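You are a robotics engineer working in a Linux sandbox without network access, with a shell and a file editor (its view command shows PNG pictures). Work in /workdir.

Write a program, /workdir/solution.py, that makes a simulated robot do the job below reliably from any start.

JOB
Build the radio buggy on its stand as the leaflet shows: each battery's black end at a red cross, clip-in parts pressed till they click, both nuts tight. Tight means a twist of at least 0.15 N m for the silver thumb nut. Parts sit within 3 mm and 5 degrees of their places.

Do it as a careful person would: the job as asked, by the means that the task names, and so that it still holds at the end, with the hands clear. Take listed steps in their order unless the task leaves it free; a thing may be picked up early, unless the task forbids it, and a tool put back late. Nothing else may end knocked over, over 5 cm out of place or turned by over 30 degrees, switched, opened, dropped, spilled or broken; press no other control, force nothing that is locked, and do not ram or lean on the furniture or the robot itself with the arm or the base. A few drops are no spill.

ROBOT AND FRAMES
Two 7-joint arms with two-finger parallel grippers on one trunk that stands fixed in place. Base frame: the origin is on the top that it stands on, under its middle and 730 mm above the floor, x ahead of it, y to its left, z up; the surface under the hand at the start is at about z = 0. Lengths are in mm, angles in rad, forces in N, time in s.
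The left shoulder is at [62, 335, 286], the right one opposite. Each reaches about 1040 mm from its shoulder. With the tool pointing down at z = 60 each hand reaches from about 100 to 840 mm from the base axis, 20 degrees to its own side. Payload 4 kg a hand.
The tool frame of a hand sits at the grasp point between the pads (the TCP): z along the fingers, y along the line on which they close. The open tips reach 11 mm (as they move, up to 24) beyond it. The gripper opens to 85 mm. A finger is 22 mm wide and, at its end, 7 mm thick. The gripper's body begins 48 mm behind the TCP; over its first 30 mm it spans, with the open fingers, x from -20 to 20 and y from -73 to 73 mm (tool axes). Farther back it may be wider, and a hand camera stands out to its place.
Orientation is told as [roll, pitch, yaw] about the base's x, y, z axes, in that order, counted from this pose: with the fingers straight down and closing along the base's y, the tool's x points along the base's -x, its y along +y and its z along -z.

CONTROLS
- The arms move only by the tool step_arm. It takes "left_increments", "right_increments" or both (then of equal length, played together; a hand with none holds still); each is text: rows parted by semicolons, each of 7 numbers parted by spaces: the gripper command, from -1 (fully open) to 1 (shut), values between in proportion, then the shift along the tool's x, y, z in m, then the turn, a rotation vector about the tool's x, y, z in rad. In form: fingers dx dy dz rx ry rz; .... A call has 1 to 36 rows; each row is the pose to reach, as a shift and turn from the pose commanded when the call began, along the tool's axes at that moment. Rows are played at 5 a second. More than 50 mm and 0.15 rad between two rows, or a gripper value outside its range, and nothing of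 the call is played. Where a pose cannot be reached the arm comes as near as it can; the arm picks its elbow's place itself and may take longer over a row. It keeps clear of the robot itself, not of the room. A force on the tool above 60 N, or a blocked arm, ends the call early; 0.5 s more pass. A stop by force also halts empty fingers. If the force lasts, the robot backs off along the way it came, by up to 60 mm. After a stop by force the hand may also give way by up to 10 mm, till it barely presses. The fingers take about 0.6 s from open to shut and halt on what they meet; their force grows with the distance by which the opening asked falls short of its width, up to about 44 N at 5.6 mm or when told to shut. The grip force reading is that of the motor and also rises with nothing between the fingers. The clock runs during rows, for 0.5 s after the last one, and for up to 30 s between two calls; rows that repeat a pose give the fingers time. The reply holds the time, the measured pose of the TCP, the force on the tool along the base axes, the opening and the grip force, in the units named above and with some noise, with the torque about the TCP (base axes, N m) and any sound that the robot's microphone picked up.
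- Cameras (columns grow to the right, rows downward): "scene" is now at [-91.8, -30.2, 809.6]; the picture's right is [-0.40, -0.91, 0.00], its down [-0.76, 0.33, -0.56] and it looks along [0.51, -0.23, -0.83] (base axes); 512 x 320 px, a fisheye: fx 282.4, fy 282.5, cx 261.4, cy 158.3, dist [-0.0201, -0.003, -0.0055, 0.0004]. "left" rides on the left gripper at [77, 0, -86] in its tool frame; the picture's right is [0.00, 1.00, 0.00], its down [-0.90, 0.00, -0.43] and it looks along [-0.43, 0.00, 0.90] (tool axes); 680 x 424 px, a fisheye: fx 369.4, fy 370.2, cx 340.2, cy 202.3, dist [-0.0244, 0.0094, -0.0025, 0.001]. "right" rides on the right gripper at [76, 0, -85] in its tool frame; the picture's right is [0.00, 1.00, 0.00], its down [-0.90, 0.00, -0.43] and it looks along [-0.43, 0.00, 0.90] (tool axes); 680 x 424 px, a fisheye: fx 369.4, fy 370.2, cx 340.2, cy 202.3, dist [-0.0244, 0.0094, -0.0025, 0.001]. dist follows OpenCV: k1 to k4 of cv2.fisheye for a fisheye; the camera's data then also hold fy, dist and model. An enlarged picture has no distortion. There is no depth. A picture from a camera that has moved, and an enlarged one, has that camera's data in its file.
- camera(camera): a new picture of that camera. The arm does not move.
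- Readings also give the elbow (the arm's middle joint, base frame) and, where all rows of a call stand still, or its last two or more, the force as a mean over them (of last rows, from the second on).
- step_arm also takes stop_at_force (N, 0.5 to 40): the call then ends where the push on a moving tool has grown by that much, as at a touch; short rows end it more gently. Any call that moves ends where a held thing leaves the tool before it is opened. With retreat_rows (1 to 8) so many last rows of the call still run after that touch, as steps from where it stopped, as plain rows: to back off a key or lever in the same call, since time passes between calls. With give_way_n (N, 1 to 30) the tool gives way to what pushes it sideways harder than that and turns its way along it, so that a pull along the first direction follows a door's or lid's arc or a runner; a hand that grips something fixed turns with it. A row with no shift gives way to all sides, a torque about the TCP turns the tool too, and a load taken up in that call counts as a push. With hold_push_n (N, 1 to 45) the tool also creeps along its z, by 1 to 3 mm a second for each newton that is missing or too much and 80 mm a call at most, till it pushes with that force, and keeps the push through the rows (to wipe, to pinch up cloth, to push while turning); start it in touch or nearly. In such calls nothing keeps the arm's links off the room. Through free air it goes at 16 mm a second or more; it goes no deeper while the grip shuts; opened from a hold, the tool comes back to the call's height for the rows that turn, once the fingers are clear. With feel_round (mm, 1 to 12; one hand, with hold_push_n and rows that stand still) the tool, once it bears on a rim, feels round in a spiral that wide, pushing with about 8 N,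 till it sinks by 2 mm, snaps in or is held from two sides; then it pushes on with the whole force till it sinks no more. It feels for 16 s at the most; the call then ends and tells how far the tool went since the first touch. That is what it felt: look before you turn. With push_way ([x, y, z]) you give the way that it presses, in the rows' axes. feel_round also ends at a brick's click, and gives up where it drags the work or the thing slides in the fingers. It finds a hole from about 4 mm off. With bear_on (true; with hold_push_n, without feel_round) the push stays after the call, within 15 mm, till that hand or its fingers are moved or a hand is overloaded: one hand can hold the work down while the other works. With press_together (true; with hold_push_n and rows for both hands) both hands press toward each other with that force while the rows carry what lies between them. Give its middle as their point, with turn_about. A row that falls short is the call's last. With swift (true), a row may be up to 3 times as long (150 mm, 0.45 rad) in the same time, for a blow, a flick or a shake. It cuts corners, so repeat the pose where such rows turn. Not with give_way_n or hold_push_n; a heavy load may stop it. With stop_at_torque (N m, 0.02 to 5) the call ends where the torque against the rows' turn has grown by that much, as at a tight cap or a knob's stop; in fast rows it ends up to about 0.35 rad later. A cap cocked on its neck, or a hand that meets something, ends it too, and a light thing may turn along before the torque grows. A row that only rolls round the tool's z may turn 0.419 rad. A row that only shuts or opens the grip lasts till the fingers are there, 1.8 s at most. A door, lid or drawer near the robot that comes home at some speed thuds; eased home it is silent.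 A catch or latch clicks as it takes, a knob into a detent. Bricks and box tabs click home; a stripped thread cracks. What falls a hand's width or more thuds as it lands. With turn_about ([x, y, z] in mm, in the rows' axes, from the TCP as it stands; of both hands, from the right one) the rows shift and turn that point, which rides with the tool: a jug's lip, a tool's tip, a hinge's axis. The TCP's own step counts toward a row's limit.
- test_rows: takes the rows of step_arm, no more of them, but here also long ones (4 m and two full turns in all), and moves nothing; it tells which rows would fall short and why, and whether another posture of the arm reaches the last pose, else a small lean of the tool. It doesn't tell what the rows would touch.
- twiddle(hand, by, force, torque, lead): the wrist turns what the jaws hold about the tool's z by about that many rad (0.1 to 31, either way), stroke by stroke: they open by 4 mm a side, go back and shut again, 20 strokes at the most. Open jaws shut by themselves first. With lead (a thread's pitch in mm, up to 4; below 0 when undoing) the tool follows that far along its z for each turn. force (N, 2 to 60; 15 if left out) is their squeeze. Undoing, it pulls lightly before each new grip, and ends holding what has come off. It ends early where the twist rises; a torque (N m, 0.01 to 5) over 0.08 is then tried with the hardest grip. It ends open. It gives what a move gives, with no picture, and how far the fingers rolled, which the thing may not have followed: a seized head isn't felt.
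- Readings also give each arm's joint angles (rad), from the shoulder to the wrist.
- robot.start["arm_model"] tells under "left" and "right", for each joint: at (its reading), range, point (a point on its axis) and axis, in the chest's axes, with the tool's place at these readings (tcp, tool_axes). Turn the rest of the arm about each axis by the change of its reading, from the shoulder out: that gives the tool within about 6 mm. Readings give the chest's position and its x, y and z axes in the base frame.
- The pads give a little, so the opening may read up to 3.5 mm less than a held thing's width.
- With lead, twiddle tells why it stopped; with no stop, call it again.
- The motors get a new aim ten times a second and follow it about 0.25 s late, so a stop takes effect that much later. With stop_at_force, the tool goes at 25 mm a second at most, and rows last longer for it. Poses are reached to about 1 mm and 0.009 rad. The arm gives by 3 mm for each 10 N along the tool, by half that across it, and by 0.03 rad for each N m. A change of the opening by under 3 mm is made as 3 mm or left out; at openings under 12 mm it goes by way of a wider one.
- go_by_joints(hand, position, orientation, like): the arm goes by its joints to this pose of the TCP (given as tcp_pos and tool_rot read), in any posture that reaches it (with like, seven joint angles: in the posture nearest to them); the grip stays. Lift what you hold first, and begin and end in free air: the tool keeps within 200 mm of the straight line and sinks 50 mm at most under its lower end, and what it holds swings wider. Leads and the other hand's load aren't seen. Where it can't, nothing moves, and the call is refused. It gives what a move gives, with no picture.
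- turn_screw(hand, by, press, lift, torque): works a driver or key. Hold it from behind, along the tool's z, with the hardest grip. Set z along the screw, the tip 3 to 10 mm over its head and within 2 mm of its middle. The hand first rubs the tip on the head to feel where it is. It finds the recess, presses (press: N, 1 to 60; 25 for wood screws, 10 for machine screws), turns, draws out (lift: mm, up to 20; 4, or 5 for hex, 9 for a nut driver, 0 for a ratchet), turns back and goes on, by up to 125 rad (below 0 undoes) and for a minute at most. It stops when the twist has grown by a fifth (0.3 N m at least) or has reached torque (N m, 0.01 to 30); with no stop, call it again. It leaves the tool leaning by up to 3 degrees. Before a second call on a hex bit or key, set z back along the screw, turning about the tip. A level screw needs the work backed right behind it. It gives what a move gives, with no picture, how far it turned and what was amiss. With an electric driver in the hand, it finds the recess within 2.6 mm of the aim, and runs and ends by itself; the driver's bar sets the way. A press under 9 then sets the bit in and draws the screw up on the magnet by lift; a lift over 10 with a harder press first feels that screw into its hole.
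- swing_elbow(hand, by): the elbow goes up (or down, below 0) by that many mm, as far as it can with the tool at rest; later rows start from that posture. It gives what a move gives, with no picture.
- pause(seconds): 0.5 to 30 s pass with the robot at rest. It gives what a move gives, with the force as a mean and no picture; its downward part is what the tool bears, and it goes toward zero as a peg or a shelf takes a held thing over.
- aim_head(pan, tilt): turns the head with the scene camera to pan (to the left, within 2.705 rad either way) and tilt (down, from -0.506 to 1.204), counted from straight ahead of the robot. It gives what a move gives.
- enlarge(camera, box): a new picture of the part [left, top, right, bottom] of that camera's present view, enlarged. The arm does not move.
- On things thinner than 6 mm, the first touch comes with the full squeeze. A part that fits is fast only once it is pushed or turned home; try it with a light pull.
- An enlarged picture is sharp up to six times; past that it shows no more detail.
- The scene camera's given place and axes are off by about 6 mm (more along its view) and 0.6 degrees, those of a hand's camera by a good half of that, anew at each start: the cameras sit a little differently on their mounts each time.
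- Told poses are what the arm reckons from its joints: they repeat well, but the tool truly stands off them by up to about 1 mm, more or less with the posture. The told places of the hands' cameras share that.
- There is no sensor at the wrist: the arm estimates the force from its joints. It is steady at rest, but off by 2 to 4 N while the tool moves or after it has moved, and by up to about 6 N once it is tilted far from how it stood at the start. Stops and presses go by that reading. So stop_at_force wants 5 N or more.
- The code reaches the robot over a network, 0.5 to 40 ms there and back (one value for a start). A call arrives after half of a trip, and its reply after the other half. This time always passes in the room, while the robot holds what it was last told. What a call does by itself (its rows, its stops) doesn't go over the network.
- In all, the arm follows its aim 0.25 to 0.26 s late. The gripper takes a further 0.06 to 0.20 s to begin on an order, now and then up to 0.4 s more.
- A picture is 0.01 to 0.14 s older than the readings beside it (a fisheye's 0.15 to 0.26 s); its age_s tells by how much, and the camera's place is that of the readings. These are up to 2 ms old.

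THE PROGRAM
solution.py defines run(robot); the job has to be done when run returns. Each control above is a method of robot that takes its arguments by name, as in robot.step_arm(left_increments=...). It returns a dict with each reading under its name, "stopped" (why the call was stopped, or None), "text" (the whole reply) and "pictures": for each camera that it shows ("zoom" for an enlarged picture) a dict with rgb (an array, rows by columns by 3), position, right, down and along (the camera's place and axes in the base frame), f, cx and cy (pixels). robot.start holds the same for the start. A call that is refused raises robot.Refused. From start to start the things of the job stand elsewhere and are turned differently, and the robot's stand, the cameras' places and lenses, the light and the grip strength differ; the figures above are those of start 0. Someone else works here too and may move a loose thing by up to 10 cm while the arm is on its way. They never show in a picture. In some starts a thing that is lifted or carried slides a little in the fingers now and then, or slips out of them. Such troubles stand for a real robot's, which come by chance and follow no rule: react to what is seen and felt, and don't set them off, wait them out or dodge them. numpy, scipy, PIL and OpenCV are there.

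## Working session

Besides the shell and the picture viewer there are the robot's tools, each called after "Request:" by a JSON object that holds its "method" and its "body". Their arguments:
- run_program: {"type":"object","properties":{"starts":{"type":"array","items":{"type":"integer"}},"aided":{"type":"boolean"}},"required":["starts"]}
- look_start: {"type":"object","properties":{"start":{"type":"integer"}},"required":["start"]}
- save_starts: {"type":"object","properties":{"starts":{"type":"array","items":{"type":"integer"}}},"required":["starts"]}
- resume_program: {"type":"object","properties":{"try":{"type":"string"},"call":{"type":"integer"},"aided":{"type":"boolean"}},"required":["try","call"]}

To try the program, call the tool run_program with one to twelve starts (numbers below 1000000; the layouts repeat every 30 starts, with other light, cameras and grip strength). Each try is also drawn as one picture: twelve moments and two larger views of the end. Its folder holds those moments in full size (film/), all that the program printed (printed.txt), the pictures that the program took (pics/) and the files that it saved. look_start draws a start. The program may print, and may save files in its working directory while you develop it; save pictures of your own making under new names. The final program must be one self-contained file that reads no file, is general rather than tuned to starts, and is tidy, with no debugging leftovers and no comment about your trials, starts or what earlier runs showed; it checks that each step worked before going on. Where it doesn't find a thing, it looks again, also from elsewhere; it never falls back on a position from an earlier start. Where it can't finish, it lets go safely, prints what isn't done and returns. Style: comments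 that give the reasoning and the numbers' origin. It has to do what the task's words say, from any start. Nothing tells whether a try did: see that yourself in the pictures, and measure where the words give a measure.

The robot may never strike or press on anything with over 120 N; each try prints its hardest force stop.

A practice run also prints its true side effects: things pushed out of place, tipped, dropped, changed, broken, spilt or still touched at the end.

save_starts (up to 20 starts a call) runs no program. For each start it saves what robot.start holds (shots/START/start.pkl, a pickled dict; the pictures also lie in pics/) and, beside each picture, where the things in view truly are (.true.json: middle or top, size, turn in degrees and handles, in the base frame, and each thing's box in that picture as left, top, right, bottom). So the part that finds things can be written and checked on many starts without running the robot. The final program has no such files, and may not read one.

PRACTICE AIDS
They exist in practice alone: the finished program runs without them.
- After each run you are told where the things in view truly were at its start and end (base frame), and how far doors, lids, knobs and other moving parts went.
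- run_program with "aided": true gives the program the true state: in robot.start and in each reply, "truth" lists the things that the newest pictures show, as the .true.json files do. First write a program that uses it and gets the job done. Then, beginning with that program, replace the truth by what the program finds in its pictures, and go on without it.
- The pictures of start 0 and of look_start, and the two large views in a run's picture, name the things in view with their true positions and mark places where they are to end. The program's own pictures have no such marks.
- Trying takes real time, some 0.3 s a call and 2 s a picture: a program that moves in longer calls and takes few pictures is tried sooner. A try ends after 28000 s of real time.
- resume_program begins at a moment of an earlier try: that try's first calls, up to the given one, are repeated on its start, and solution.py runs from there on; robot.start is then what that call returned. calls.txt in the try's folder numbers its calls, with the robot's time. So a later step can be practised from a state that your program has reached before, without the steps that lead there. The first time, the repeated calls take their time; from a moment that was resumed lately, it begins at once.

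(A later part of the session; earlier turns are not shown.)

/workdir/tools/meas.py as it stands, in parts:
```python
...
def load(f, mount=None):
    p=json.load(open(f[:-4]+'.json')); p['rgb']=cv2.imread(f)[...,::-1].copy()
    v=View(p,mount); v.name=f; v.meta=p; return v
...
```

```bash
cd /workdir && cat src/c_vision.py src/d_arm.py
```

```text
# ---------------------------------------------------------------- fitting models to pictures

class View:
    """An enlarged picture (so a plain pinhole one) with the pose of its camera."""

    def __init__(self, picture, mount=None):
        self.rgb = picture['rgb']
        right, along = unit(picture['right']), unit(picture['along'])
        right = unit(right - along * (right @ along))
        self.told = frame(right, np.cross(along, right), along, picture['position'])
        self.told_f = picture['f']
        # Pixel centres are at whole numbers here, at halves in the camera's data.
        self.centre = np.array([picture['cx'], picture['cy']]) - 0.5
        self.mount = Mount() if mount is None else mount
        self.size = np.array(self.rgb.shape[1::-1])
        self.cover = []     # parts of the robot that stand in the picture
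        # In logarithms, light level and colour cast drop out of every difference.
        self.log = np.log(cv2.GaussianBlur(self.rgb.astype(np.float32), (0, 0), 0.9) + 6)

    @property
    def pose(self):
        return self.told @ self.mount.offset

    @property
    def f(self):
        return self.told_f * self.mount.lens

    def pixels(self, points):
        local = carry(inv(self.pose), points)
        return self.centre + self.f * local[..., :2] / np.maximum(local[..., 2:], 1)

    def rays(self, pixels):
        """Rays through pixels, of unit depth."""
        flat = (np.asarray(pixels, float) - self.centre) / self.f
        return np.concatenate([flat, np.ones_like(flat[..., :1])], -1) @ self.pose[:3, :3].T

    def on_level(self, pixels, z):
        rays, origin = self.rays(pixels), self.pose[:3, 3]
        return origin + rays * (z - origin[2]) / np.minimum(rays[..., 2:], -1e-3)

    def sees(self, pixels, border=0):
        return ((pixels >= border) & (pixels <= self.size - 1 - border)).all(-1)

    def cast(self, things, pixels):
        """Depth and paint of the nearest of the things at each pixel; the table where there is none."""
        rays, origin = self.rays(pixels), self.pose[:3, 3]
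        depth, paint = np.full(len(rays), np.inf), np.full(len(rays), PAINTS.index('table'))
        for thing in things:
            off = np.linalg.norm(np.cross(unit(rays), thing.middle - origin), axis=1)
            near = np.flatnonzero(off < thing.solid.radius)
            if len(near):
                reach, its_paint = thing.cast(origin, rays[near])
                closer = reach < depth[near]
                depth[near[closer]], paint[near[closer]] = reach[closer], its_paint[closer]
        return depth, paint


class Mount:
    """How a camera truly sits relative to its told pose, and its true focal length over the told one."""

    def __init__(self):
        self.offset, self.lens = np.eye(4), 1.0


def sample(image, pixels):
    pixels = pixels.astype(np.float32)
    return cv2.remap(image, pixels[..., 0], pixels[..., 1], cv2.INTER_LINEAR, borderMode=cv2.BORDER_REPLICATE)


def stress_hue(steps):
    """Log colour steps with the change of hue stressed: shadows and shading change only brightness."""
    grey = steps.mean(-1, keepdims=True)
    return (grey + 2.5 * (steps - grey)) / np.sqrt(3)


class Edges:
    """Points on the visible edges of a thing, each with the picture's edges that lie near it.

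    Offsets are in mm at the point's distance, along the edge's normal in the picture.
    """

    def __init__(self, view, thing, others, reach, count=400):
        solid, eye = thing.solid, view.pose[:3, 3]
        ends = solid.corners[solid.ends]
        facing = np.einsum('esk,ek->es', solid.sides, carry(inv(thing.pose), eye) - ends[:, 0]) > 0
        drawn = (facing[:, 0] != facing[:, 1]) | (facing.all(1) & solid.creased)
        at = view.pixels(carry(thing.pose, ends))
        drawn &= ((at.max(1) > 0) & (at.min(1) < view.size)).all(1)
        drawn = np.flatnonzero(drawn)
        self.count = 0
        if not len(drawn):
            return
        length = np.linalg.norm(ends[drawn, 1] - ends[drawn, 0], axis=1).sum()
        edge, share = solid.along_edges(drawn, max(0.5, length / (2 * count)))
        direction = unit(ends[edge, 1] - ends[edge, 0]) @ thing.pose[:3, :3].T
        points = carry(thing.pose, ends[edge, 0] + share[:, None] * (ends[edge, 1] - ends[edge, 0]))
        pixels = view.pixels(points)
        tangent = view.pixels(points + direction) - pixels
        depth = (points - eye) @ view.pose[:3, 2]
        scale = view.f / np.maximum(depth, 1)
        keep = np.flatnonzero(view.sees(pixels, 4) & (depth > 20) & (np.linalg.norm(tangent, axis=1) > 0.25 * scale))
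        scene = [thing, *(other for other in others if other is not thing), *view.cover]
        keep = keep[view.cast(scene, pixels[keep])[0] > depth[keep] - 0.4]
        self.count = len(keep)
        if not self.count:
            return
        self.edge, self.share, self.points = edge[keep], share[keep], points[keep]
        self.pixels, tangent, scale = pixels[keep], unit(tangent[keep]), scale[keep, None]
        self.normal = tangent[:, ::-1] * (1, -1)
        # How the offset changes when the point moves, and when the focal length does.
        flat = (self.pixels - view.centre) / view.f
        spread = (self.normal * flat).sum(1)
        self.slope = np.c_[self.normal, -spread] @ view.pose[:3, :3].T
        self.lens_slope = spread * depth[keep]
        before, after = (view.cast(scene, self.pixels + side * 0.25 * scale * self.normal)[1] for side in (-1, 1))
        self.paints = np.c_[before, after]
        self._find_steps(view, tangent, scale, reach)

    def _find_steps(self, view, tangent, scale, reach):
        half = int(np.clip(reach * np.median(scale), 3, 60)) + 2
        across = np.arange(-half, half + 1)[None, :, None] * self.normal[:, None]
        profile = np.mean([sample(view.log, self.pixels[:, None] + across + t * tangent[:, None])
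                           for t in (-3, -1.5, 0, 1.5, 3)], axis=0)
        steps = stress_hue(profile[:, 2:] - profile[:, :-2])
        strength = np.linalg.norm(steps, axis=2)
        # Between two paints the step must go the way that their colours lead one to expect.
        before, after = self.paints.T
        expected = stress_hue(LOG_COLOURS[after] - LOG_COLOURS[before])
        self.telling = (np.linalg.norm(expected, axis=1) > 0.35) & ~SHINY[before] & ~SHINY[after]
        agreeing = np.einsum('nsk,nk->ns', steps, unit(expected)).clip(0)
        strength = np.where(self.telling[:, None], agreeing ** 2 / (strength + 1e-6) + 0.1 * strength, strength)
        left, here, right = strength[:, :-2], strength[:, 1:-1], strength[:, 2:]
        peaks = np.where((here > left) & (here >= right), here, 0)
        best = np.argsort(-peaks, axis=1)[:, :8]
        left, here, right, peaks = (np.take_along_axis(a, best, 1) for a in (left, here, right, peaks))
        fine = (0.5 * (left - right) / np.minimum(left - 2 * here + right, -1e-6)).clip(-0.5, 0.5)
        self.offsets = (best - (half - 2) + fine) / scale
        # Grain and wood texture make steps of up to about 0.03; real edges 0.1 and more.
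        self.trust = peaks ** 2 / (peaks ** 2 + 0.06 ** 2) * (0.5 + 0.5 * peaks / (peaks.max(1, keepdims=True) + 1e-6))
        self.trust *= np.where(before != after, 1, 0.6)[:, None]
        self.pixel_size = 1 / scale[:, 0]

    def match(self, predicted, blur):
        """Each point's likely offset and the weight it deserves, if it lies near the predicted offset."""
        blur = np.maximum(blur, 0.7 * self.pixel_size)[:, None]
        odds = self.trust * np.exp(-0.5 * ((self.offsets - predicted[:, None]) / blur) ** 2)
        total = odds.sum(1)
        return (odds * self.offsets).sum(1) / (total + 1e-9), total / (total + 0.15)

    def pose_slopes(self, origin):
        return np.c_[self.slope, np.cross(self.points - origin, self.slope)]

    def mount_slopes(self, view):
        slopes = -self.pose_slopes(view.pose[:3, 3])
        axes = view.pose[:3, :3]
        return np.c_[slopes[:, :3] @ axes, slopes[:, 3:] @ axes, self.lens_slope]

    def support(self):
        """The share of the points between two paints that have a clear edge of the picture on them."""
        blur = np.maximum(0.4, 1.2 * self.pixel_size)[:, None]
        found = (self.trust * np.exp(-0.5 * (self.offsets / blur) ** 2)).max(1).clip(0, 0.6) / 0.6
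        weight = np.where(self.paints[:, 0] != self.paints[:, 1], 1, 0.25)
        return found @ weight / weight.sum()


def solve_edges(terms, stiffness, pull, reach):
    """The step in the unknowns that best lays the models' edges on the pictures' edges.

    terms: (Edges, slopes of their offsets by the unknowns). The prior, a stiffness matrix, draws the
    step towards pull. Matching starts as wide as the reach and narrows, so that no single wrong edge decides.
    """
    step = np.zeros(len(pull))
    for blur in np.geomspace(reach / 2, min(0.2, reach / 2), 10):
        normal, side = stiffness.copy(), stiffness @ pull
        for edges, slopes in terms:
            offsets, weights = edges.match(slopes @ step, blur)
            # Errors along one edge go together, so a view counts like some 40 points of 0.15 mm each.
            weights = weights * min(1, 40 / edges.count) / 0.15 ** 2
            normal += slopes.T @ (slopes * weights[:, None])
            side += slopes.T @ (weights * offsets)
        step = np.linalg.solve(normal, side)
    return step


def fit(views, thing, others, doubt, reaches=(3, 1.2, 0.6), axes=None):
    """Refines the thing's pose; returns how well the pictures' edges support it, from 0 to 1.

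    doubt: how far the pose may be off, three shifts and three turns along the given axes (the base's by default).
    others: what else may be in sight.
    """
    start = thing.pose
    basis = np.kron(np.eye(2), np.eye(3) if axes is None else axes[:3, :3])
    stiffness = basis @ np.diag(np.asarray(doubt, float) ** -2) @ basis.T
    for reach in (*reaches, None):
        found = [Edges(view, thing, others, reach or 1) for view in views]
        found = [edges for edges in found if edges.count > 10]
        if not found:
            return 0.0
        if reach is None:
            return float(np.mean([edges.support() for edges in found]))
        pull = np.r_[start[:3, 3] - thing.pose[:3, 3], rotvec(start @ inv(thing.pose))]
        terms = [(edges, edges.pose_slopes(thing.pose[:3, 3])) for edges in found]
        thing.pose = nudged(thing.pose, solve_edges(terms, stiffness, pull, reach))


# ---------------------------------------------------------------- the arms

TOOL_DOWN = np.diag([-1.0, 1.0, -1.0, 1.0])     # the tool's pose at roll = pitch = yaw = 0
FULL_GAP = 85.0
# Balls along the upper arm, forearm and wrist, as shares of shoulder, elbow, wrist and TCP; and their radii.
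ARM_BALLS = np.array([(1 - s, s, 0, 0) for s in np.linspace(0.2, 1, 8)] + [(0, 1 - s, s, 0) for s in np.linspace(0.15, 1, 7)]
                     + [(0, 0, 1 - s, s) for s in (0.15, 0.3)])
ARM_RADII = np.repeat([58, 50, 50], [8, 7, 2])


class Chain:
    """Kinematics of one arm, from robot.start['arm_model']."""

    def __init__(self, start, name):
        model = start['arm_model'][name]
        chest = frame(*start['chest axes'], start['chest position'])
        self.at = np.array(model['at'])
        self.limit = np.array(model['range'])
        self.points = carry(chest, model['point'])
        self.axes = unit(np.array(model['axis']) @ chest[:3, :3].T)
        self.tool = chest @ frame(*model['tool_axes'], model['tcp'])
        # With all joints at zero the arm stands upright, its axes along z and y in turn.
        self.upright_tool, points, axes = (a[0] for a in self.forward(np.zeros(7)))
        self.signs = np.sign(axes.sum(1))
        self.shoulder = np.r_[points[0, :2], points[1, 2]]
        self.upper, self.fore = points[3, 2] - points[1, 2], points[5, 2] - points[3, 2]
        self.wrist_to_tcp = self.upright_tool[2, 3] - points[5, 2]

    def forward(self, joints):
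        """For each row of joint angles: the tool's pose, and a point on each joint's axis, and that axis."""
        joints = np.atleast_2d(joints)
        n = len(joints)
        turns = Rotation.from_rotvec(((joints - self.at)[..., None] * self.axes).reshape(-1, 3))
        turns = turns.as_matrix().reshape(n, 7, 3, 3)
        T = np.tile(np.eye(4), (n, 1, 1))
        points, axes = np.empty((n, 7, 3)), np.empty((n, 7, 3))
        for i in range(7):
            R = T[:, :3, :3].copy()
            points[:, i], axes[:, i] = R @ self.points[i] + T[:, :3, 3], R @ self.axes[i]
            T[:, :3, :3] = R @ turns[:, i]
            T[:, :3, 3] = points[:, i] - T[:, :3, :3] @ self.points[i]
        return T @ self.tool, points, axes

    def posture(self, pose, swivel=0.0, flipped=False):
        """Joint angles for a pose with the elbow up, or swivelled from there; None if a joint is near its end.

        flipped: with the forearm rolled by half a turn and the wrist bent the other way.
        """
        line = pose[:3, 3] - self.wrist_to_tcp * pose[:3, 2] - self.shoulder
        span = np.linalg.norm(line)
        bend = (span ** 2 - self.upper ** 2 - self.fore ** 2) / (2 * self.upper * self.fore)
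        if abs(bend) > 0.93:
            return None
        bend = np.arccos(bend)
        lift = np.arctan2(self.fore * np.sin(bend), self.upper + self.fore * np.cos(bend))
        bearing = np.arctan2(line[1], line[0])
        upper = turn(Z * bearing) @ turn(Y * np.arccos(line[2] / span)) @ turn(Z * swivel) @ turn(-Y * lift)
        first = zyz(upper)
        if abs(wrapped(first[0] - bearing)) > np.pi / 2:
            first = wrapped(np.array([first[0] + np.pi, -first[1], first[2] + np.pi]))
        last = zyz((upper @ turn(Y * bend))[:3, :3].T @ pose[:3, :3] @ self.upright_tool[:3, :3].T)
        joints = np.r_[first, bend, last] * self.signs
        if flipped:
            joints[4:] = wrapped(np.array([joints[4] + np.pi, -joints[5], joints[6] + np.pi]))
        # The margins leave room for small corrections; a straight wrist would make those slow and wide.
        spare = np.minimum(joints - self.limit[:, 0], self.limit[:, 1] - joints)
        if (spare < (0.15, 0.1, 0.15, 0.06, 0.15, 0.08, 0.15)).any() or abs(joints[5]) < 0.15:
            return None
        return joints


def zyz(R):
    middle = np.arccos(np.clip(R[2, 2], -1, 1))
    return np.array([np.arctan2(R[1, 2], R[0, 2]), middle, np.arctan2(R[2, 1], -R[2, 0])])


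def wrapped(angle):
    return (angle + np.pi) % (2 * np.pi) - np.pi


class Session:
    """The robot with its latest readings."""

    def __init__(self, robot):
        self.robot, self.reading = robot, robot.start

    def call(self, control, **arguments):
        self.reading = getattr(self.robot, control)(**arguments)
        return self.reading

    def enlarge(self, camera, box_, mount=None):
        reply = self.robot.enlarge(camera=camera, box=[int(round(v)) for v in box_])
        return View(reply['pictures']['zoom'], mount)


class Hand:
    """One arm with its gripper and camera."""

    def __init__(self, session, name):
        self.session, self.name = session, name
        self.chain = Chain(session.robot.start, name)
        self.mount = Mount()
        self.lens = session.robot.start['pictures'][name]
        self.told_camera = inv(self.pose) @ View(self.lens).told
        self.asked_gap = FULL_GAP
        self.resting = None     # its posture while it is parked

    def read(self, key):
        return np.array(self.session.reading[f'{self.name}_{key}'], float)

    @property
    def pose(self):
        T = np.eye(4)
        T[:3, :3] = Rotation.from_euler('xyz', self.read('tool_rot')).as_matrix()
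        return shift(self.read('tcp_pos')) @ T @ TOOL_DOWN

    @property
    def joints(self):
        return self.read('joint angles')

    @property
    def gap(self):
        return float(self.read('finger_gap'))

    @property
    def camera(self):
        """The camera's pose in the tool's frame."""
        return self.told_camera @ self.mount.offset

    def play(self, poses, **options):
        """Plays poses as rows. They count from the measured pose, which also takes out the arm's standing error."""
        back, grip = inv(self.pose), 1 - 2 * self.asked_gap / FULL_GAP
        steps = [back @ pose for pose in poses]
        rows = ';'.join(' '.join(f'{v:.6f}' for v in (grip, *step[:3, 3] / 1000, *rotvec(step))) for step in steps)
        return self.session.call('step_arm', **{f'{self.name}_increments': rows}, **options)

    def slide(self, goal, speed=120, **options):
        """Goes straight to the goal at this speed in mm/s; rows last 0.2 s."""
        start = self.pose
        distance, angle = apart(start, goal)
        count = int(np.clip(np.ceil(max(distance / (0.2 * speed), angle / 0.1)), 1, 35))
        return self.play([between(start, goal, k / count) for k in range(1, count + 1)] + [goal], **options)

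    def settle(self, goal):
        """Reaches a nearby pose to 0.3 mm. The arm ignores steps under 1 mm, so it rises a little and comes back."""
        for _ in range(3):
            distance, angle = apart(self.pose, goal)
            if distance < 0.3 and angle < 0.003:
                break
            if distance > 20 or angle > 0.1:
                self.slide(goal)
            else:
                self.play([shift(3 * Z) @ goal, goal, goal])

    def feel(self, goal, force, speed=10):
        """Slides towards the goal until it meets this force; tells whether it did."""
        return self.slide(goal, speed, stop_at_force=force)['stopped'] is not None

    def set_gap(self, gap):
        self.asked_gap = float(np.clip(gap, 0, FULL_GAP))
        return self.play([self.pose] * 2)

    def go(self, joints):
        pose = self.chain.forward(joints)[0][0]
        orientation = Rotation.from_matrix((pose @ TOOL_DOWN)[:3, :3]).as_euler('xyz')
        return self.session.call('go_by_joints', hand=self.name, position=pose[:3, 3].tolist(),
                                 orientation=orientation.tolist(), like=joints.tolist())

    def look(self, points):
        """An enlarged picture that takes in these points, as far as the camera sees them."""
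        view = self.session.enlarge(self.name, box_round(self.lens, self.pose @ self.camera, points), self.mount)
        view.cover = [Thing(jaws(round(self.gap)), self.pose)]
        return view

    def pose_to_see(self, point, bearing, tilt, distance):
        """The tool's pose that aims the camera at the point, tilted from straight down towards the bearing."""
        along = np.array([np.sin(tilt) * np.cos(bearing), np.sin(tilt) * np.sin(bearing), -np.cos(tilt)])
        right = np.array([-np.sin(bearing), np.cos(bearing), 0])
        return frame(right, np.cross(along, right), along, point - distance * along) @ inv(self.camera)

    def balls(self, joints):
        """For each posture, the tool's pose and the centres of balls that fill the arm from shoulder to gripper."""
        tools, points, _ = self.chain.forward(joints)
        wrist = tools[:, :3, 3] - self.chain.wrist_to_tcp * tools[:, :3, 2]
        ends = np.stack([np.broadcast_to(self.chain.shoulder, wrist.shape), points[:, 3], wrist, tools[:, :3, 3]], 1)
        return tools, ARM_BALLS @ ends


def box_round(lens, camera, points):
    """The box of a fisheye picture that holds the points. Its pixels count angles; the distortion is too small to matter."""
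    local = carry(inv(camera), points)
    off = np.arctan2(np.linalg.norm(local[:, :2], axis=1), local[:, 2])
    size = np.array(lens['rgb'].shape[1::-1])
    pixels = np.clip((lens['cx'], lens['cy']) + lens['f'] * off[:, None] * unit(local[:, :2]), 0, size)
    # Enlarging more than six times shows no more detail.
    half = np.maximum(np.ptp(pixels, axis=0) / 2, size[0] / 12)
    centre = np.clip((pixels.min(0) + pixels.max(0)) / 2, half, size - half)
    return [*(centre - half), *(centre + half)]
```

```bash
cd /workdir && cat src/e_room.py tools/truth.py tools/offline.py tools/t_plan.py tools/dev.py tools/mk.sh tools/meas.py
```

```text
# ---------------------------------------------------------------- keeping clear of things

class Trouble(Exception):
    """A step did not work out."""


class Room:
    """Everything that is known to stand about."""

    def __init__(self, hands):
        self.hands = hands
        self.chassis = None
        self.racks, self.parts = [], []
        # Tall things, of which the whole arm has to keep clear: at first the head's pole and the arms' own feet.
        columns = [((-10, 0), 58, 900)] + [(hand.chain.shoulder[:2], 52, 340) for hand in hands]
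        self.pole, *self.feet = (Thing(Solid([lathe(2, [(0, r), (top, r)], 'robot', at, 8)]), np.eye(4)) for at, r, top in columns)
        self.furniture = [self.pole]

    @property
    def things(self):
        """The low things on the table."""
        return [thing for thing in (self.chassis, *self.racks, *self.parts) if thing is not None]

    def skin_near(self, point, but=None):
        """Surface points of the low things that a hand working at this point could touch."""
        near = [carry(thing.pose, thing.solid.skin(2)) for thing in self.things
                if thing is not but and np.linalg.norm(thing.middle - point) < 190 + thing.solid.radius]
        points = np.vstack([np.empty((0, 3)), *near])
        return points[np.linalg.norm(points - point, axis=1) < 220].astype(np.float32)

    def spare(self, hand, joints, gap, load=None, low=True):
        """For each posture, how far arm, hand and load stay from all else; with low false, only from tall things.

        load: a part and the tool's pose in that part's frame.
        """
        tools, balls = hand.balls(joints)
        skin = gripper(gap).skin(14)
        if load:
            skin = np.vstack([skin, carry(inv(load[1]), load[0].solid.skin(8))])
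        skin = skin @ tools[:, :3, :3].transpose(0, 2, 1) + tools[:, None, :3, 3]
        least = np.minimum(skin[..., 2].min(1) if low else np.inf, (balls[..., 2] - ARM_RADII).min(1))
        small = [thing for thing in self.things if not load or thing is not load[0]] if low else []
        lowest, highest = skin.min((0, 1)), skin.max((0, 1))
        for thing in (*self.furniture, *self.feet, *small):
            corners = thing.outline(60)
            if (corners.min(0) < highest).all() and (corners.max(0) > lowest).all():
                least = np.minimum(least, thing.clearance(skin.reshape(-1, 3)).reshape(len(tools), -1).min(1))
        for thing in (*self.furniture, self.feet[1 - self.hands.index(hand)]):
            least = np.minimum(least, (thing.clearance(balls.reshape(-1, 3), 120).reshape(len(tools), -1) - ARM_RADII).min(1))
        # The other arm counts as balls too, with two more for its hand.
        other = self.hands[1 - self.hands.index(hand)]
        (tool,), (its_balls,) = other.balls(other.joints if other.resting is None else other.resting)
        its_balls = np.vstack([its_balls, carry(tool, [(0, 0, -50), (30, 0, -115)])])
        its_radii = np.r_[ARM_RADII, 85, 80]
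        for points, radii in ((balls, ARM_RADII), (skin[:, ::4], 8)):
            gaps = (cdist(points.reshape(-1, 3), its_balls) - its_radii).min(1).reshape(len(tools), -1) - radii
            least = np.minimum(least, gaps.min(1))
        return least

    def posture(self, hand, poses, gap, load=None, low=False, margin=12, like=None):
        """Joint angles for the first of some nearby poses, all of which can be reached; and a cost for awkwardness."""
        found = []
        for swivel, flipped in itertools.product((0, 0.35, -0.35, 0.7, -0.7), (False, True)):
            joints = list(itertools.takewhile(lambda q: q is not None, (hand.chain.posture(p, swivel, flipped) for p in poses)))
            if len(joints) == len(poses) and np.ptp(joints, axis=0).max() < 0.9:
                cost = 0.7 * abs(swivel) + 0.5 * max(0, abs(joints[0][4]) - 1.3) + 2 * max(0, 0.45 - abs(joints[0][5]))
                found.append((cost + (0 if like is None else np.abs(joints[0] - like).max()), np.array(joints)))
        best = None, np.inf
        for cost, joints in sorted(found, key=lambda item: item[0]):
            if cost < best[1]:
                spare = self.spare(hand, joints, gap, load, low).min()
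                cost += max(0, 25 - spare) / 15
                if spare > margin and cost < best[1]:
                    best = joints[0], cost
        return best

    def route(self, hand, goal, load=None):
        """Postures to pass on the way to the goal, as low as is clear: a part that slips then has not far to fall."""
        start, gap = hand.joints, round(hand.gap)
        # Where either end is itself in a tight spot, the way need only be no tighter.
        margin = min(11, self.spare(hand, np.array([start, goal]), gap, load).min() - 1.5)
        known = {}

        def clear(a, b):
            key = a.tobytes(), b.tobytes()
            if key not in known:
                count = 2 + int(np.abs(b - a) @ (60, 60, 40, 50, 25, 30, 12))      # steps of 12 mm or less
                known[key] = all(self.spare(hand, chunk, gap, load).min() >= margin
                                 for chunk in np.array_split(np.linspace(a, b, count), 1 + count // 20))
            return known[key]

        def reach(like, pose, move):
            return self.posture(hand, [shift(move) @ pose], gap, load, low=True, margin=margin, like=like)[0]

        def ways():
            yield [goal]
            first, last, middle = hand.chain.forward([start, goal, (start + goal) / 2])[0]
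            middle[:3, 3] = (first[:3, 3] + last[:3, 3]) / 2
            top = max(first[2, 3], last[2, 3])
            for rise in (0, 25, 55, 95, 150, 220):
                up, over, down = (reach(like, pose, Z * (top + rise - pose[2, 3]))
                                  for like, pose in ((start, first), ((start + goal) / 2, middle), (goal, last)))
                yield from ([up, goal], [down, goal], [up, down, goal], [up, over, down, goal])
            ends = (start, first), (goal, last)
            # Walls and the leaflet are got round by way of the open middle of the table.
            for height, (x, y) in itertools.product((150, 280), itertools.product((330, 230, 420), (0, 200, -200))):
                up, down = (reach(like, pose, Z * max(0, height - 60 - pose[2, 3])) for like, pose in ends)
                a, b = (reach(like, pose, (x, y, height) - pose[:3, 3]) for like, pose in ends)
                yield from ([a, b, goal], [up, a, b, down, goal], [up, a, b, goal], [a, b, down, goal])

        for way in ways():
            if all(q is not None for q in way) and all(clear(a, b) for a, b in zip([start, *way], way)):
                return way
        raise Trouble(f'the {hand.name} arm has no clear way')

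    def travel(self, hand, goal, load=None):
        hand.resting = None
        for joints in self.route(hand, goal, load):
            if np.abs(joints - hand.joints).max() > 0.02:
                stopped = hand.go(joints)['stopped']
                if stopped:
                    raise Trouble(stopped)

    def parking(self, hand):
        """A posture out of the other arm's way: drawn in, on its own side, and as far out as the walls allow."""
        side = np.sign(hand.chain.shoulder[1])
        for y in (480, 420, 360, 300, 260):
            pose = shift(340, side * y, 270) @ turn(Z * side * 2.4) @ TOOL_DOWN
            joints = hand.chain.posture(pose)
            if self.spare(hand, joints, FULL_GAP).min() > 25:
                break
        return joints

    def make_way(self, hand):
        """Parks the other arm."""
        other = self.hands[1 - self.hands.index(hand)]
        if other.resting is None:
            joints = self.parking(other)
            self.travel(other, joints)
            other.resting = joints


# ---------------------------------------------------------------- choosing a grip

BACK_OFF = 55       # the hand stops this far before a part to look at it
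LET_GO = 4          # how much the jaws open to let go; they do not make changes under 3 mm
STEEPEST = 1.15     # leaning further than this, the wrist's housings come down on the table


def lean(pose):
    return np.arccos(np.clip(-pose[2, 2], -1, 1))


@functools.cache
def grips(kind):
    """Ways to hold a kind of part: the hold, the tool's pose with the tips at the patch's near edge, and the patch seen from there."""
    out = []
    for hold in kind.holds:
        patch, closing = hold.patch(kind.solid), np.eye(3)[hold.axis]
        ahead = -Z if hold.axis != 2 else -X
        spins = kind.round_about is not None and abs(kind.round_about @ closing) > 0.9
        for roll, sign in itertools.product(STEPS[:1] if spins else STEPS, BOTH):
            along = turn(closing * roll)[:3, :3] @ ahead
            pose = frame(np.cross(sign * closing, along), sign * closing, along, patch.mean(0))
            pose = pose @ shift(Z * (carry(inv(pose), patch)[:, 2].min() - 0.5 - tip_reach(hold.width)))
            out.append((hold, pose, carry(inv(pose), patch)[:, ::2] - (0, tip_reach(hold.width))))
    return out


def free_depth(tool, points, gaps, margin, table=True):
    """How far the hand can come forward from this pose without touching the points or the table."""
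    local, least = carry(inv(tool), points).astype(np.float32), np.inf
    for gap in gaps:
        solid = gripper(min(FULL_GAP, gap))
        least = min(least, solid.advance(local, margin))
        if table:
            least = min(least, (carry(tool, solid.corners)[:, 2].min() - 1.5) / -tool[2, 2])
    return least


class Plan:
    """Which hand takes a part how, and the pose in which it lets go of it."""

    def __init__(self, cost, hand, hold, grip, start, goal, opening):
        self.cost, self.hand, self.hold, self.opening = cost, hand, hold, opening
        self.grip, self.start, self.goal = grip, start, goal     # the tool in the part's frame; the part's two poses


def plan_move(room, part, goals, hands, now=None):
    """The best plan that takes the part, without a change of grip, to one of the goals; None if there is none.

    now: the joint angles of a hand that already stands before the part and had better stay there.
    """
    kind, ways = part.kind, grips(part.kind)
    ends = [part.pose @ twin for twin in kind.twins] + list(goals)
    first_goal = len(kind.twins)

    @functools.cache
    def skin(point):
        return room.skin_near(np.array(point), but=part)

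    @functools.cache
    def own_depth(g, side):
        hold, pose, patch = ways[g]
        under = patch[np.abs(patch[:, 0] - side) < 10.5, 1]
        free = free_depth(pose @ shift(side * X), kind.solid.skin(2), (hold.width + 1.5, hold.width + 14), 0.4, table=False)
        return min(free, under.max() + 1.5, under.min() + 26)

    @functools.cache
    def depth_at(g, side, k, opening):
        hold, pose, _ = ways[g]
        points = skin(tuple(carry(ends[k], kind.solid.middle).round(-1)))
        # A part is found to a millimetre, but is put down more exactly.
        return free_depth(ends[k] @ pose @ shift(side * X), points, (hold.width, hold.width + opening), 1.5 if k < first_goal else 0.8)

    def covered(g, side, depth):
        hold, _, patch = ways[g]
        return ((np.abs(patch[:, 0] - side) < 10.5) & (patch[:, 1] < depth)).sum() / hold.enough

    @functools.cache
    def arm_at(hand, g, side, k):
        hold, pose, _ = ways[g]
        tool = ends[k] @ pose @ shift(side, 0, own_depth(g, side) if covered(g, side, np.inf) else 0)
        poses = [tool @ shift(-BACK_OFF * Z), tool, shift(40 * Z) @ tool]
        return room.posture(hand, poses, min(FULL_GAP, round(hold.width) + 14))

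    # Upright hands and grips near the part's middle come first: they are the surest.
    options = []
    for g, (hold, pose, patch) in enumerate(ways):
        upright = [(k, lean(end @ pose)) for k, end in enumerate(ends) if lean(end @ pose) < STEEPEST]
        pairs = [(a, b, 0.8 * first ** 2 + 1.6 * second ** 2)
                 for (a, first), (b, second) in itertools.product(upright, upright) if a < first_goal <= b]
        centre = carry(inv(pose), kind.solid.middle)[0]
        for side in range(2 * int(patch[:, 0].min() / 2) - 8, int(patch[:, 0].max()) + 9, 2) if pairs else ():
            if covered(g, side, np.inf) > 0.55 and abs(side - centre) < 45:
                options += [(cost + abs(side - centre) / 30, g, side, a, b) for a, b, cost in pairs]
    best = None
    for base, g, side, a, b in sorted(options):
        if best and base >= best.cost - 0.25:
            break
        hold, pose, _ = ways[g]
        depth = own_depth(g, side)
        if covered(g, side, depth) < 0.55 or covered(g, side, min(depth, depth_at(g, side, b, LET_GO))) < 0.55:
            continue
        for opening, crowded in ((14, 0), (7, 0.5)):
            deepest = min(depth, depth_at(g, side, b, LET_GO), depth_at(g, side, a, opening))
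            share = covered(g, side, deepest)
            cost = base + crowded + 4 * max(0, 1 - share)
            if share < 0.55 or (best and cost >= best.cost):
                continue
            if covered(g, side, deepest - 1.5) > 1.1:
                deepest -= 1.5
            for hand in hands:
                (taking, first), (leaving, second) = (arm_at(hand, g, 8 * round(side / 8), k) for k in (a, b))
                if taking is None or leaving is None:
                    continue
                total = cost + first + second + 0.04 * np.abs(leaving - taking).max()
                if now is not None:
                    total += 0.3 * np.abs(taking - now).max()
                if not best or total < best.cost:
                    best = Plan(total, hand, hold, pose @ shift(side, 0, deepest), ends[a], ends[b], opening)
    return best
def truth_kind(name):
    return {'geared rear axle': REAR_AXLE, 'plain front axle': FRONT_AXLE, 'buggy body': BODY, 'toy motor': MOTOR, 'gearbox cover': COVER, 'axle clamp': CLAMP,
            'orange battery': BATTERY, 'radio receiver': RECEIVER, 'buggy bumper': BUMPER, 'silver thumb nut': NUT, 'buggy aerial': AERIAL, 'buggy wing': WING}.get(name)
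def truth_part(t):
    k = truth_kind(t['name']); yaw = np.radians(t['yaw']); R = np.eye(4)
    if k is MOTOR: yaw -= np.pi / 2; R = turn(Y * np.pi / 2)
    if k is WING: R = turn(-Y * np.radians(t['tilt']))
    return Part(k, shift(t['centre']) @ turn(Z * yaw) @ R @ shift(-k.solid.middle))
def truth_room(room, T):
    T = list({(t['name'], *t['centre']): t for t in T}.values())
    room.parts = [truth_part(t) for t in T if truth_kind(t['name'])]
    yc = [t['centre'][1] for t in T if t['name'] == 'buggy aerial'][0] + 295
    room.chassis = Thing(CHASSIS, shift(310, yc, DECK) @ turn(-Z * np.pi / 2))
    room.racks = [Thing(BATTERY_RACK, shift(440, yc + 251, 0)), Thing(AERIAL_RACK, shift(450, yc - 295, 0))]
    l = [t for t in T if t['name'] == 'buggy leaflet'][0]
    room.furniture += [Thing(LEAFLET, shift(*l['centre'][:2], 0) @ turn(Z * np.radians(l['yaw'] + 90)) @ shift(-96.5, 0, 0)),
        Thing(Solid([box((-300, 900), (yc + 580, yc + 900), (0, 1200), 'robot')]), np.eye(4)),
        Thing(Solid([box((735, 900), (-1200, 1200), (0, 1200), 'robot')]), np.eye(4)),
        Thing(Solid([box((670, 900), (-1200, yc - 250), (170, 270), 'robot')]), np.eye(4))]
import sys, json, glob, pickle, time
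exec(''.join(open(f).read() for f in sorted(glob.glob('/workdir/src/[a-y]_*.py')))+open('/workdir/tools/truth.py').read())
np.set_printoptions(suppress=True, precision=2, linewidth=200)
class Fake:
    def __init__(s,n): s.start=pickle.load(open('/workdir/shots/%d/start.pkl'%n,'rb'))
def setup(n):
    S=Session(Fake(n)); H=[Hand(S,'left'),Hand(S,'right')]; room=Room(H)
    T=[]
    for f in glob.glob('/workdir/shots/%d/pics/*.true.json'%n):
        J=json.load(open(f)); T+=J if isinstance(J,list) else J['things']
    truth_room(room,T)
    for h in H: h.resting=room.parking(h)
    return room,H
exec(open('/workdir/tools/offline.py').read())
ST=[(MOTOR,(-66,-6.5,13),0),(REAR_AXLE,(-82,0,13),0),(COVER,(-76,0,0),0),(FRONT_AXLE,(82,0,13),0),(CLAMP,(82,0,0),0),(BATTERY,(-8,BAYS[0],7),3.5),(BATTERY,(-8,BAYS[1],7),3.5),(BATTERY,(-8,0,7),9.5),
(BUMPER,(110,0,0),0),(RECEIVER,(38,0,0),0),(BODY,(0,0,32),0),(NUT,(-44,0,34.5),0),(NUT,(60,0,34.5),0),(AERIAL,(-76,13,35.6),0),(WING,(-110.4,0,0),0)]
for n in map(int,sys.argv[1:]):
    room,H=setup(n); print('start',n,len(room.parts))
    for kind,pos,up in ST:
        P=[p for p in room.parts if p.kind is kind and not p.fitted]
        goal=room.chassis.pose@shift(pos)
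        if not P: room.parts.append(Part(kind,goal)); room.parts[-1].fitted=True; continue
        t=time.time(); pl=plan_move(room,P[0],[shift(up*Z)@goal@tw for tw in kind.twins],H)
        if pl is None: print('  %-14s NONE'%kind.name,P[0].middle.round(),'%.1fs'%(time.time()-t))
        else:
            A,B=pl.start@pl.grip,pl.goal@pl.grip; tip=carry(inv(room.chassis.pose)@B,(0,0,tip_reach(pl.hold.width)))
            print('  %-14s %-5s cost %.2f ax %d open %2d lean %2.0f %2.0f'%(kind.name,pl.hand.name,pl.cost,pl.hold.axis,pl.opening,np.degrees(lean(A)),np.degrees(lean(B))),'tip',tip.round(1),'cam',(inv(room.chassis.pose)@B)[:3,0].round(1),'%.1fs'%(time.time()-t))
        P[0].pose=goal; P[0].fitted=True


import json
np.set_printoptions(suppress=True, precision=2, linewidth=200)
def keep(name, view, hand=None, **extra):
    cv2.imwrite(name + '.png', view.rgb[..., ::-1])
    T = view.told
    d = dict(position=T[:3, 3].tolist(), right=T[:3, 0].tolist(), down=T[:3, 1].tolist(), along=T[:3, 2].tolist(), f=view.told_f,
             cx=view.centre[0] + 0.5, cy=view.centre[1] + 0.5, mount=view.mount.offset.tolist(), **extra)
    if hand is not None: d.update(arm=hand.name, tool=hand.pose.tolist(), gap=hand.gap)
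    json.dump(d, open(name + '.json', 'w'))
def odd(r):
    known = ('time_s', 'left_', 'right_', 'chest', 'head pan', 'left joints allow', 'right joints allow')
    return ' | '.join(l for l in r['text'].split('\n') if not l.startswith(known))
#!/bin/bash
# mk.sh [dev main file]: library + dev helpers + main -> solution.py
cd /workdir
if [ -n "$1" ]; then cat src/[a-y]_*.py tools/dev.py "$1" > solution.py; else cat src/*.py > solution.py; fi
python3 -m py_compile solution.py && rm -rf __pycache__
import sys, json, glob, pickle
import numpy as np, cv2
np.set_printoptions(suppress=True, precision=2, linewidth=200)
exec(''.join(open('/workdir/src/'+f).read() for f in ('a_geom.py','b_models.py','c_vision.py')))
def load(f, mount=None):
    p=json.load(open(f[:-4]+'.json')); p['rgb']=cv2.imread(f)[...,::-1].copy()
    v=View(p,mount); v.name=f; v.meta=p; return v
def overlay(view, things, gain=1.0, s=1, others=()):
    im=np.clip(255*(view.rgb[...,::-1]/255.*gain)**0.75,0,255).astype('uint8')
    im=cv2.resize(im,None,fx=s,fy=s,interpolation=cv2.INTER_CUBIC)
    for t in things:
        e=Edges(view,t,[o for o in [*things,*others] if o is not t],1,count=1500)
        if not e.count: continue
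        m,w=e.match(np.zeros(e.count),0.3)
        for p,ww in zip(e.pixels,w):
            x,y=np.round((p+0.5)*s-0.5).astype(int)
            if 0<=y<im.shape[0] and 0<=x<im.shape[1]: im[y,x]=(0,255,0) if ww>0.5 else (255,0,255)
    return im
def sheet(ims, cols, out='/workdir/view/a.png', sc=1):
    ims=[cv2.resize(i,None,fx=sc,fy=sc,interpolation=cv2.INTER_AREA) if sc!=1 else i for i in ims]
    h=max(i.shape[0] for i in ims); w=max(i.shape[1] for i in ims)
    M=np.zeros((h*((len(ims)+cols-1)//cols),w*cols,3),'uint8')
    for k,i in enumerate(ims): M[(k//cols)*h:(k//cols)*h+i.shape[0],(k%cols)*w:(k%cols)*w+i.shape[1]]=i
    cv2.imwrite(out,M)
def bundle(items, mounts=(), reaches=(3,1.5,1,0.6,0.6), psig=1.0, vsig=0.0, lens=0.01, verbose=True):
    """items: list of dict(build, params, pose, views, doubt); fits params, poses, mounts (+ per view shift)"""
    for it in items: it.setdefault('p0',dict(it['params'])); it.setdefault('pose0',it['pose'].copy())
    views=list({id(v):v for it in items for v in it['views']}.values())
    for v in views: v.told0=getattr(v,'told0',v.told.copy())
    for rnd,reach in enumerate(reaches):
        n=7*len(mounts)+3*len(views); idx=[]
        for it in items: idx.append(n); n+=6+len(it['params'])
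        sig=np.ones(n); pull=np.zeros(n); terms=[]
        for k,m in enumerate(mounts):
            sig[7*k:7*k+7]=[5,5,8,.01,.01,.01,lens]; pull[7*k:7*k+7]=-np.r_[m.offset[:3,3],rotvec(m.offset),m.lens-1]
        for k,v in enumerate(views):
            o=7*len(mounts)+3*k; sig[o:o+3]=max(vsig,1e-3); pull[o:o+3]=v.told0[:3,3]-v.told[:3,3]
        for it,i in zip(items,idx):
            P=it['params']; solid=Solid(it['build'](**P)); th=Thing(solid,it['pose']); it['thing']=th
            dV=[np.vstack([c for c,_ in it['build'](**{**P,k:P[k]+1e-3})])-solid.corners for k in P]
            sig[i:i+6]=it['doubt']; pull[i:i+6]=np.r_[it['pose0'][:3,3]-th.pose[:3,3],rotvec(it['pose0']@inv(th.pose))]
            sig[i+6:i+6+len(P)]=psig if reach<=1.6 else 1e-3; pull[i+6:i+6+len(P)]=[it['p0'][k]-P[k] for k in P]
            for v in it['views']:
                e=Edges(v,th,it.get('others',[]),reach,count=1200)
                if e.count<10: continue
                J=np.zeros((e.count,n)); J[:,i:i+6]=e.pose_slopes(th.pose[:3,3])
                for k,m in enumerate(mounts):
                    if v.mount is m: J[:,7*k:7*k+7]=e.mount_slopes(v)
                o=7*len(mounts)+3*views.index(v); J[:,o:o+3]=-e.slope
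                a=solid.ends[e.edge]
                for k,d in enumerate(dV):
                    dx=(d[a[:,0]]*(1-e.share[:,None])+d[a[:,1]]*e.share[:,None])@th.pose[:3,:3].T/1e-3
                    J[:,i+6+k]=(dx*e.slope).sum(1)
                terms.append((e,J))
        st=solve_edges(terms,np.diag(sig**-2.)/10,pull,reach)
        for k,m in enumerate(mounts):
            d=st[7*k:7*k+7]; m.offset=m.offset@shift(d[:3])@turn(d[3:6]); m.lens*=1+d[6]
        for k,v in enumerate(views):
            o=7*len(mounts)+3*k; v.told[:3,3]+=st[o:o+3]
        for it,i in zip(items,idx):
            it['pose']=nudged(it['pose'],st[i:i+6]); it['params']={k:v+st[i+6+j] for j,(k,v) in enumerate(it['params'].items())}
            it['thing']=Thing(Solid(it['build'](**it['params'])),it['pose'])
    if verbose:
        for m in mounts: print('mount',m.offset[:3,3],np.degrees(rotvec(m.offset)),round(m.lens,4))
        print('support',np.array([e.support() for e,_ in terms]))
        if vsig: print('view shifts',np.array([v.told[:3,3]-v.told0[:3,3] for v in views]).T)
        for it in items:
            print('pose',it['pose'][:3,3],Rotation.from_matrix(it['pose'][:3,:3]).as_euler('xyz',degrees=True))
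            print(', '.join('%s=%.2f'%kv for kv in it['params'].items()))
```

View /workdir/start0/pics/000_scene.png

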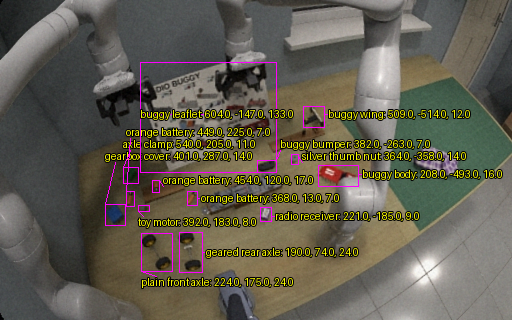

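```bash
cd /workdir && ls runs runs/*/ | head -100; python3 - <<'E'
import json,glob,cv2
for f in sorted(glob.glob('runs/00[1-8]*/pics/*zoom*.json'))[:60:6]:
    j=json.load(open(f)); print(f, cv2.imread(f[:-5]+'.png').shape, {k:(v if not isinstance(v,list) else [round(x,2) for x in v]) for k,v in j.items()})
E
python3 -c "
import json;print(json.dumps(json.load(open('/workdir/shots/0/pics/000_scene.true.json')))[:1500])"
```

```text
runs:
002_start1
003_start0
004_start0
005_start0
006_start0
007_start0
008_start0

runs/002_start1/:
pics

runs/003_start0/:
calls.txt
film
film.png
pics
printed.txt
solution.py

runs/004_start0/:
calls.txt
film
film.png
leaf01.json
leaf01.png
leaf02.json
leaf02.png
leaf03.json
leaf03.png
leaf04.json
leaf04.png
leaf05.json
leaf05.png
leaf06.json
leaf06.png
leaf07.json
leaf07.png
leaf08.json
leaf08.png
leaf09.json
leaf09.png
leaf10.json
leaf10.png
leaf11.json
leaf11.png
leaf12.json
leaf12.png
leaf13.json
leaf13.png
leaf14.json
leaf14.png
leaf15.json
leaf15.png
pics
printed.txt
solution.py

runs/005_start0/:
calls.txt
ch00.json
ch00.png
ch01.json
ch01.png
ch01p.json
ch01p.png
ch02.json
ch02.png
ch10.json
ch10.png
ch11.json
ch11.png
ch11p.json
ch11p.png
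ch12.json
ch12.png
ch20.json
ch20.png
ch21.json
ch21.png
ch21p.json
ch21p.png
ch22.json
ch22.png
ch30.json
ch30.png
ch31.json
ch31.png
ch31p.json
ch31p.png
ch32.json
ch32.png
ch40.json
ch40.png
ch41.json
ch41.png
ch41p.json
ch41p.png
ch42.json
ch42.png
runs/003_start0/pics/004_zoom.json (680, 680, 3) {'position': [328.4, -147.2, 343.4], 'right': [-0.0, 1.0, 0.0], 'down': [0.7, 0.0, 0.71], 'along': [0.71, 0.0, -0.7], 'f': 1059.2, 'cx': 916.0, 'cy': 778.3, 'age_s': 0.177}
runs/003_start0/pics/010_zoom.json (680, 680, 3) {'position': [328.4, -147.5, 343.1], 'right': [-0.0, 1.0, 0.0], 'down': [0.7, 0.0, 0.71], 'along': [0.71, 0.01, -0.7], 'f': 1322.4, 'cx': 0.4, 'cy': 838.8, 'age_s': 0.178}
runs/004_start0/pics/004_zoom.json (680, 680, 3) {'position': [321.8, -146.8, 357.2], 'right': [-0.0, 1.0, 0.0], 'down': [0.59, 0.0, 0.81], 'along': [0.81, 0.0, -0.59], 'f': 1502.5, 'cx': -444.6, 'cy': 158.9, 'age_s': 0.179}
runs/004_start0/pics/010_zoom.json (680, 680, 3) {'position': [321.9, -146.8, 357.3], 'right': [-0.0, 1.0, 0.0], 'down': [0.59, -0.0, 0.81], 'along': [0.81, 0.0, -0.59], 'f': 1818.4, 'cx': -97.6, 'cy': 623.0, 'age_s': 0.168}
runs/004_start0/pics/016_zoom.json (680, 680, 3) {'position': [321.9, -146.9, 357.2], 'right': [-0.0, 1.0, 0.0], 'down': [0.59, -0.0, 0.81], 'along': [0.81, 0.0, -0.59], 'f': 1706.3, 'cx': 362.3, 'cy': 1008.5, 'age_s': 0.17}
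runs/005_start0/pics/018_zoom.json (680, 680, 3) {'position': [147.2, -69.4, 161.1], 'right': [0.0, 1.0, -0.0], 'down': [0.58, -0.0, 0.81], 'along': [0.81, -0.0, -0.58], 'f': 1190.0, 'cx': 340.6, 'cy': 340.9, 'age_s': 0.167}
runs/005_start0/pics/040_zoom.json (680, 680, 3) {'position': [310.3, 196.9, 184.6], 'right': [1.0, -0.0, -0.0], 'down': [0.0, -0.7, 0.72], 'along': [-0.0, -0.72, -0.7], 'f': 1190.0, 'cx': 340.6, 'cy': 340.9, 'age_s': 0.18}
runs/005_start0/pics/062_zoom.json (680, 680, 3) {'position': [405.5, 54.2, 220.0], 'right': [-0.0, -1.0, 0.0], 'down': [-0.88, 0.0, 0.48], 'along': [-0.48, -0.0, -0.87], 'f': 1190.0, 'cx': 340.6, 'cy': 340.9, 'age_s': 0.184}
runs/006_start0/pics/024_zoom.json (680, 680, 3) {'position': [515.0, 129.1, 114.6], 'right': [-0.41, -0.91, 0.0], 'down': [-0.57, 0.26, 0.78], 'along': [-0.71, 0.32, -0.62], 'f': 2165.0, 'cx': 341.3, 'cy': 341.3, 'age_s': 0.212}
runs/006_start0/pics/060_zoom.json (680, 680, 3) {'position': [534.5, 193.9, 240.0], 'right': [-0.8, 0.6, 0.05], 'down': [0.6, 0.8, 0.08], 'along': [0.01, 0.1, -1.0], 'f': 1336.3, 'cx': 340.8, 'cy': 341.1, 'age_s': 0.186}
{"time_s": 0.0, "things": [{"name": "geared rear axle", "centre": [190.0, 74.0, 24.0], "size": [48.0, 108.0, 48.0], "yaw": -95.0, "tilt": 23, "foot_top_z": [-8.0, 55.0], "box": [179, 232, 202, 272]}, {"name": "plain front axle", "centre": [224.0, 175.0, 24.0], "size": [48.0, 108.0, 48.0], "yaw": -74.0, "tilt": 8, "foot_top_z": [-3.0, 51.0], "box": [141, 233, 172, 271]}, {"name": "buggy body", "centre": [208.0, -493.0, 16.0], "size": [220.0, 56.0, 33.0], "yaw": 37.0, "tilt": 0, "foot_top_z": [0.0, 33.0], "box": [318, 165, 358, 186]}, {"name": "toy motor", "centre": [392.0, 183.0, 8.0], "size": [15.0, 34.0, 20.0], "yaw": -114.0, "tilt": 90, "foot_top_z": [0.0, 15.0],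 "box": [138, 205, 149, 211]}, {"name": "gearbox cover", "centre": [401.0, 287.0, 14.0], "size": [46.0, 54.0, 29.0], "yaw": 111.0, "tilt": 0, "foot_top_z": [0.0, 29.0], "box": [105, 204, 125, 225]}, {"name": "axle clamp", "centre": [540.0, 205.0, 11.0], "size": [28.0, 54.0, 23.0], "yaw": -139.0, "tilt": 0, "foot_top_z": [0.0, 23.0], "box": [123, 167, 138, 183]}, {"name": "orange battery", "centre": [449.0, 225.0, 7.0], "size": [50.0, 14.0, 14.0], "yaw": -21.0, "tilt": 0, "foot_top_z": [0.0, 14.0], "box": [126, 191, 134, 206]}, {"name": "orange battery", "centre": [454.0, 120.0, 17.0], "size": [50.0, 14.0, 14.0], "yaw": -178.0, "tilt": 0, "foot_top_z": [10.0, 24.0], "box": [152, 180, 159, 192]}, {"name": "orange battery", "centre": [368.0, 13.0, 7.0], "size": [50.0, 14.0, 14.0], "yaw": -48.0, "tilt": 40, "foot_top_z"
```

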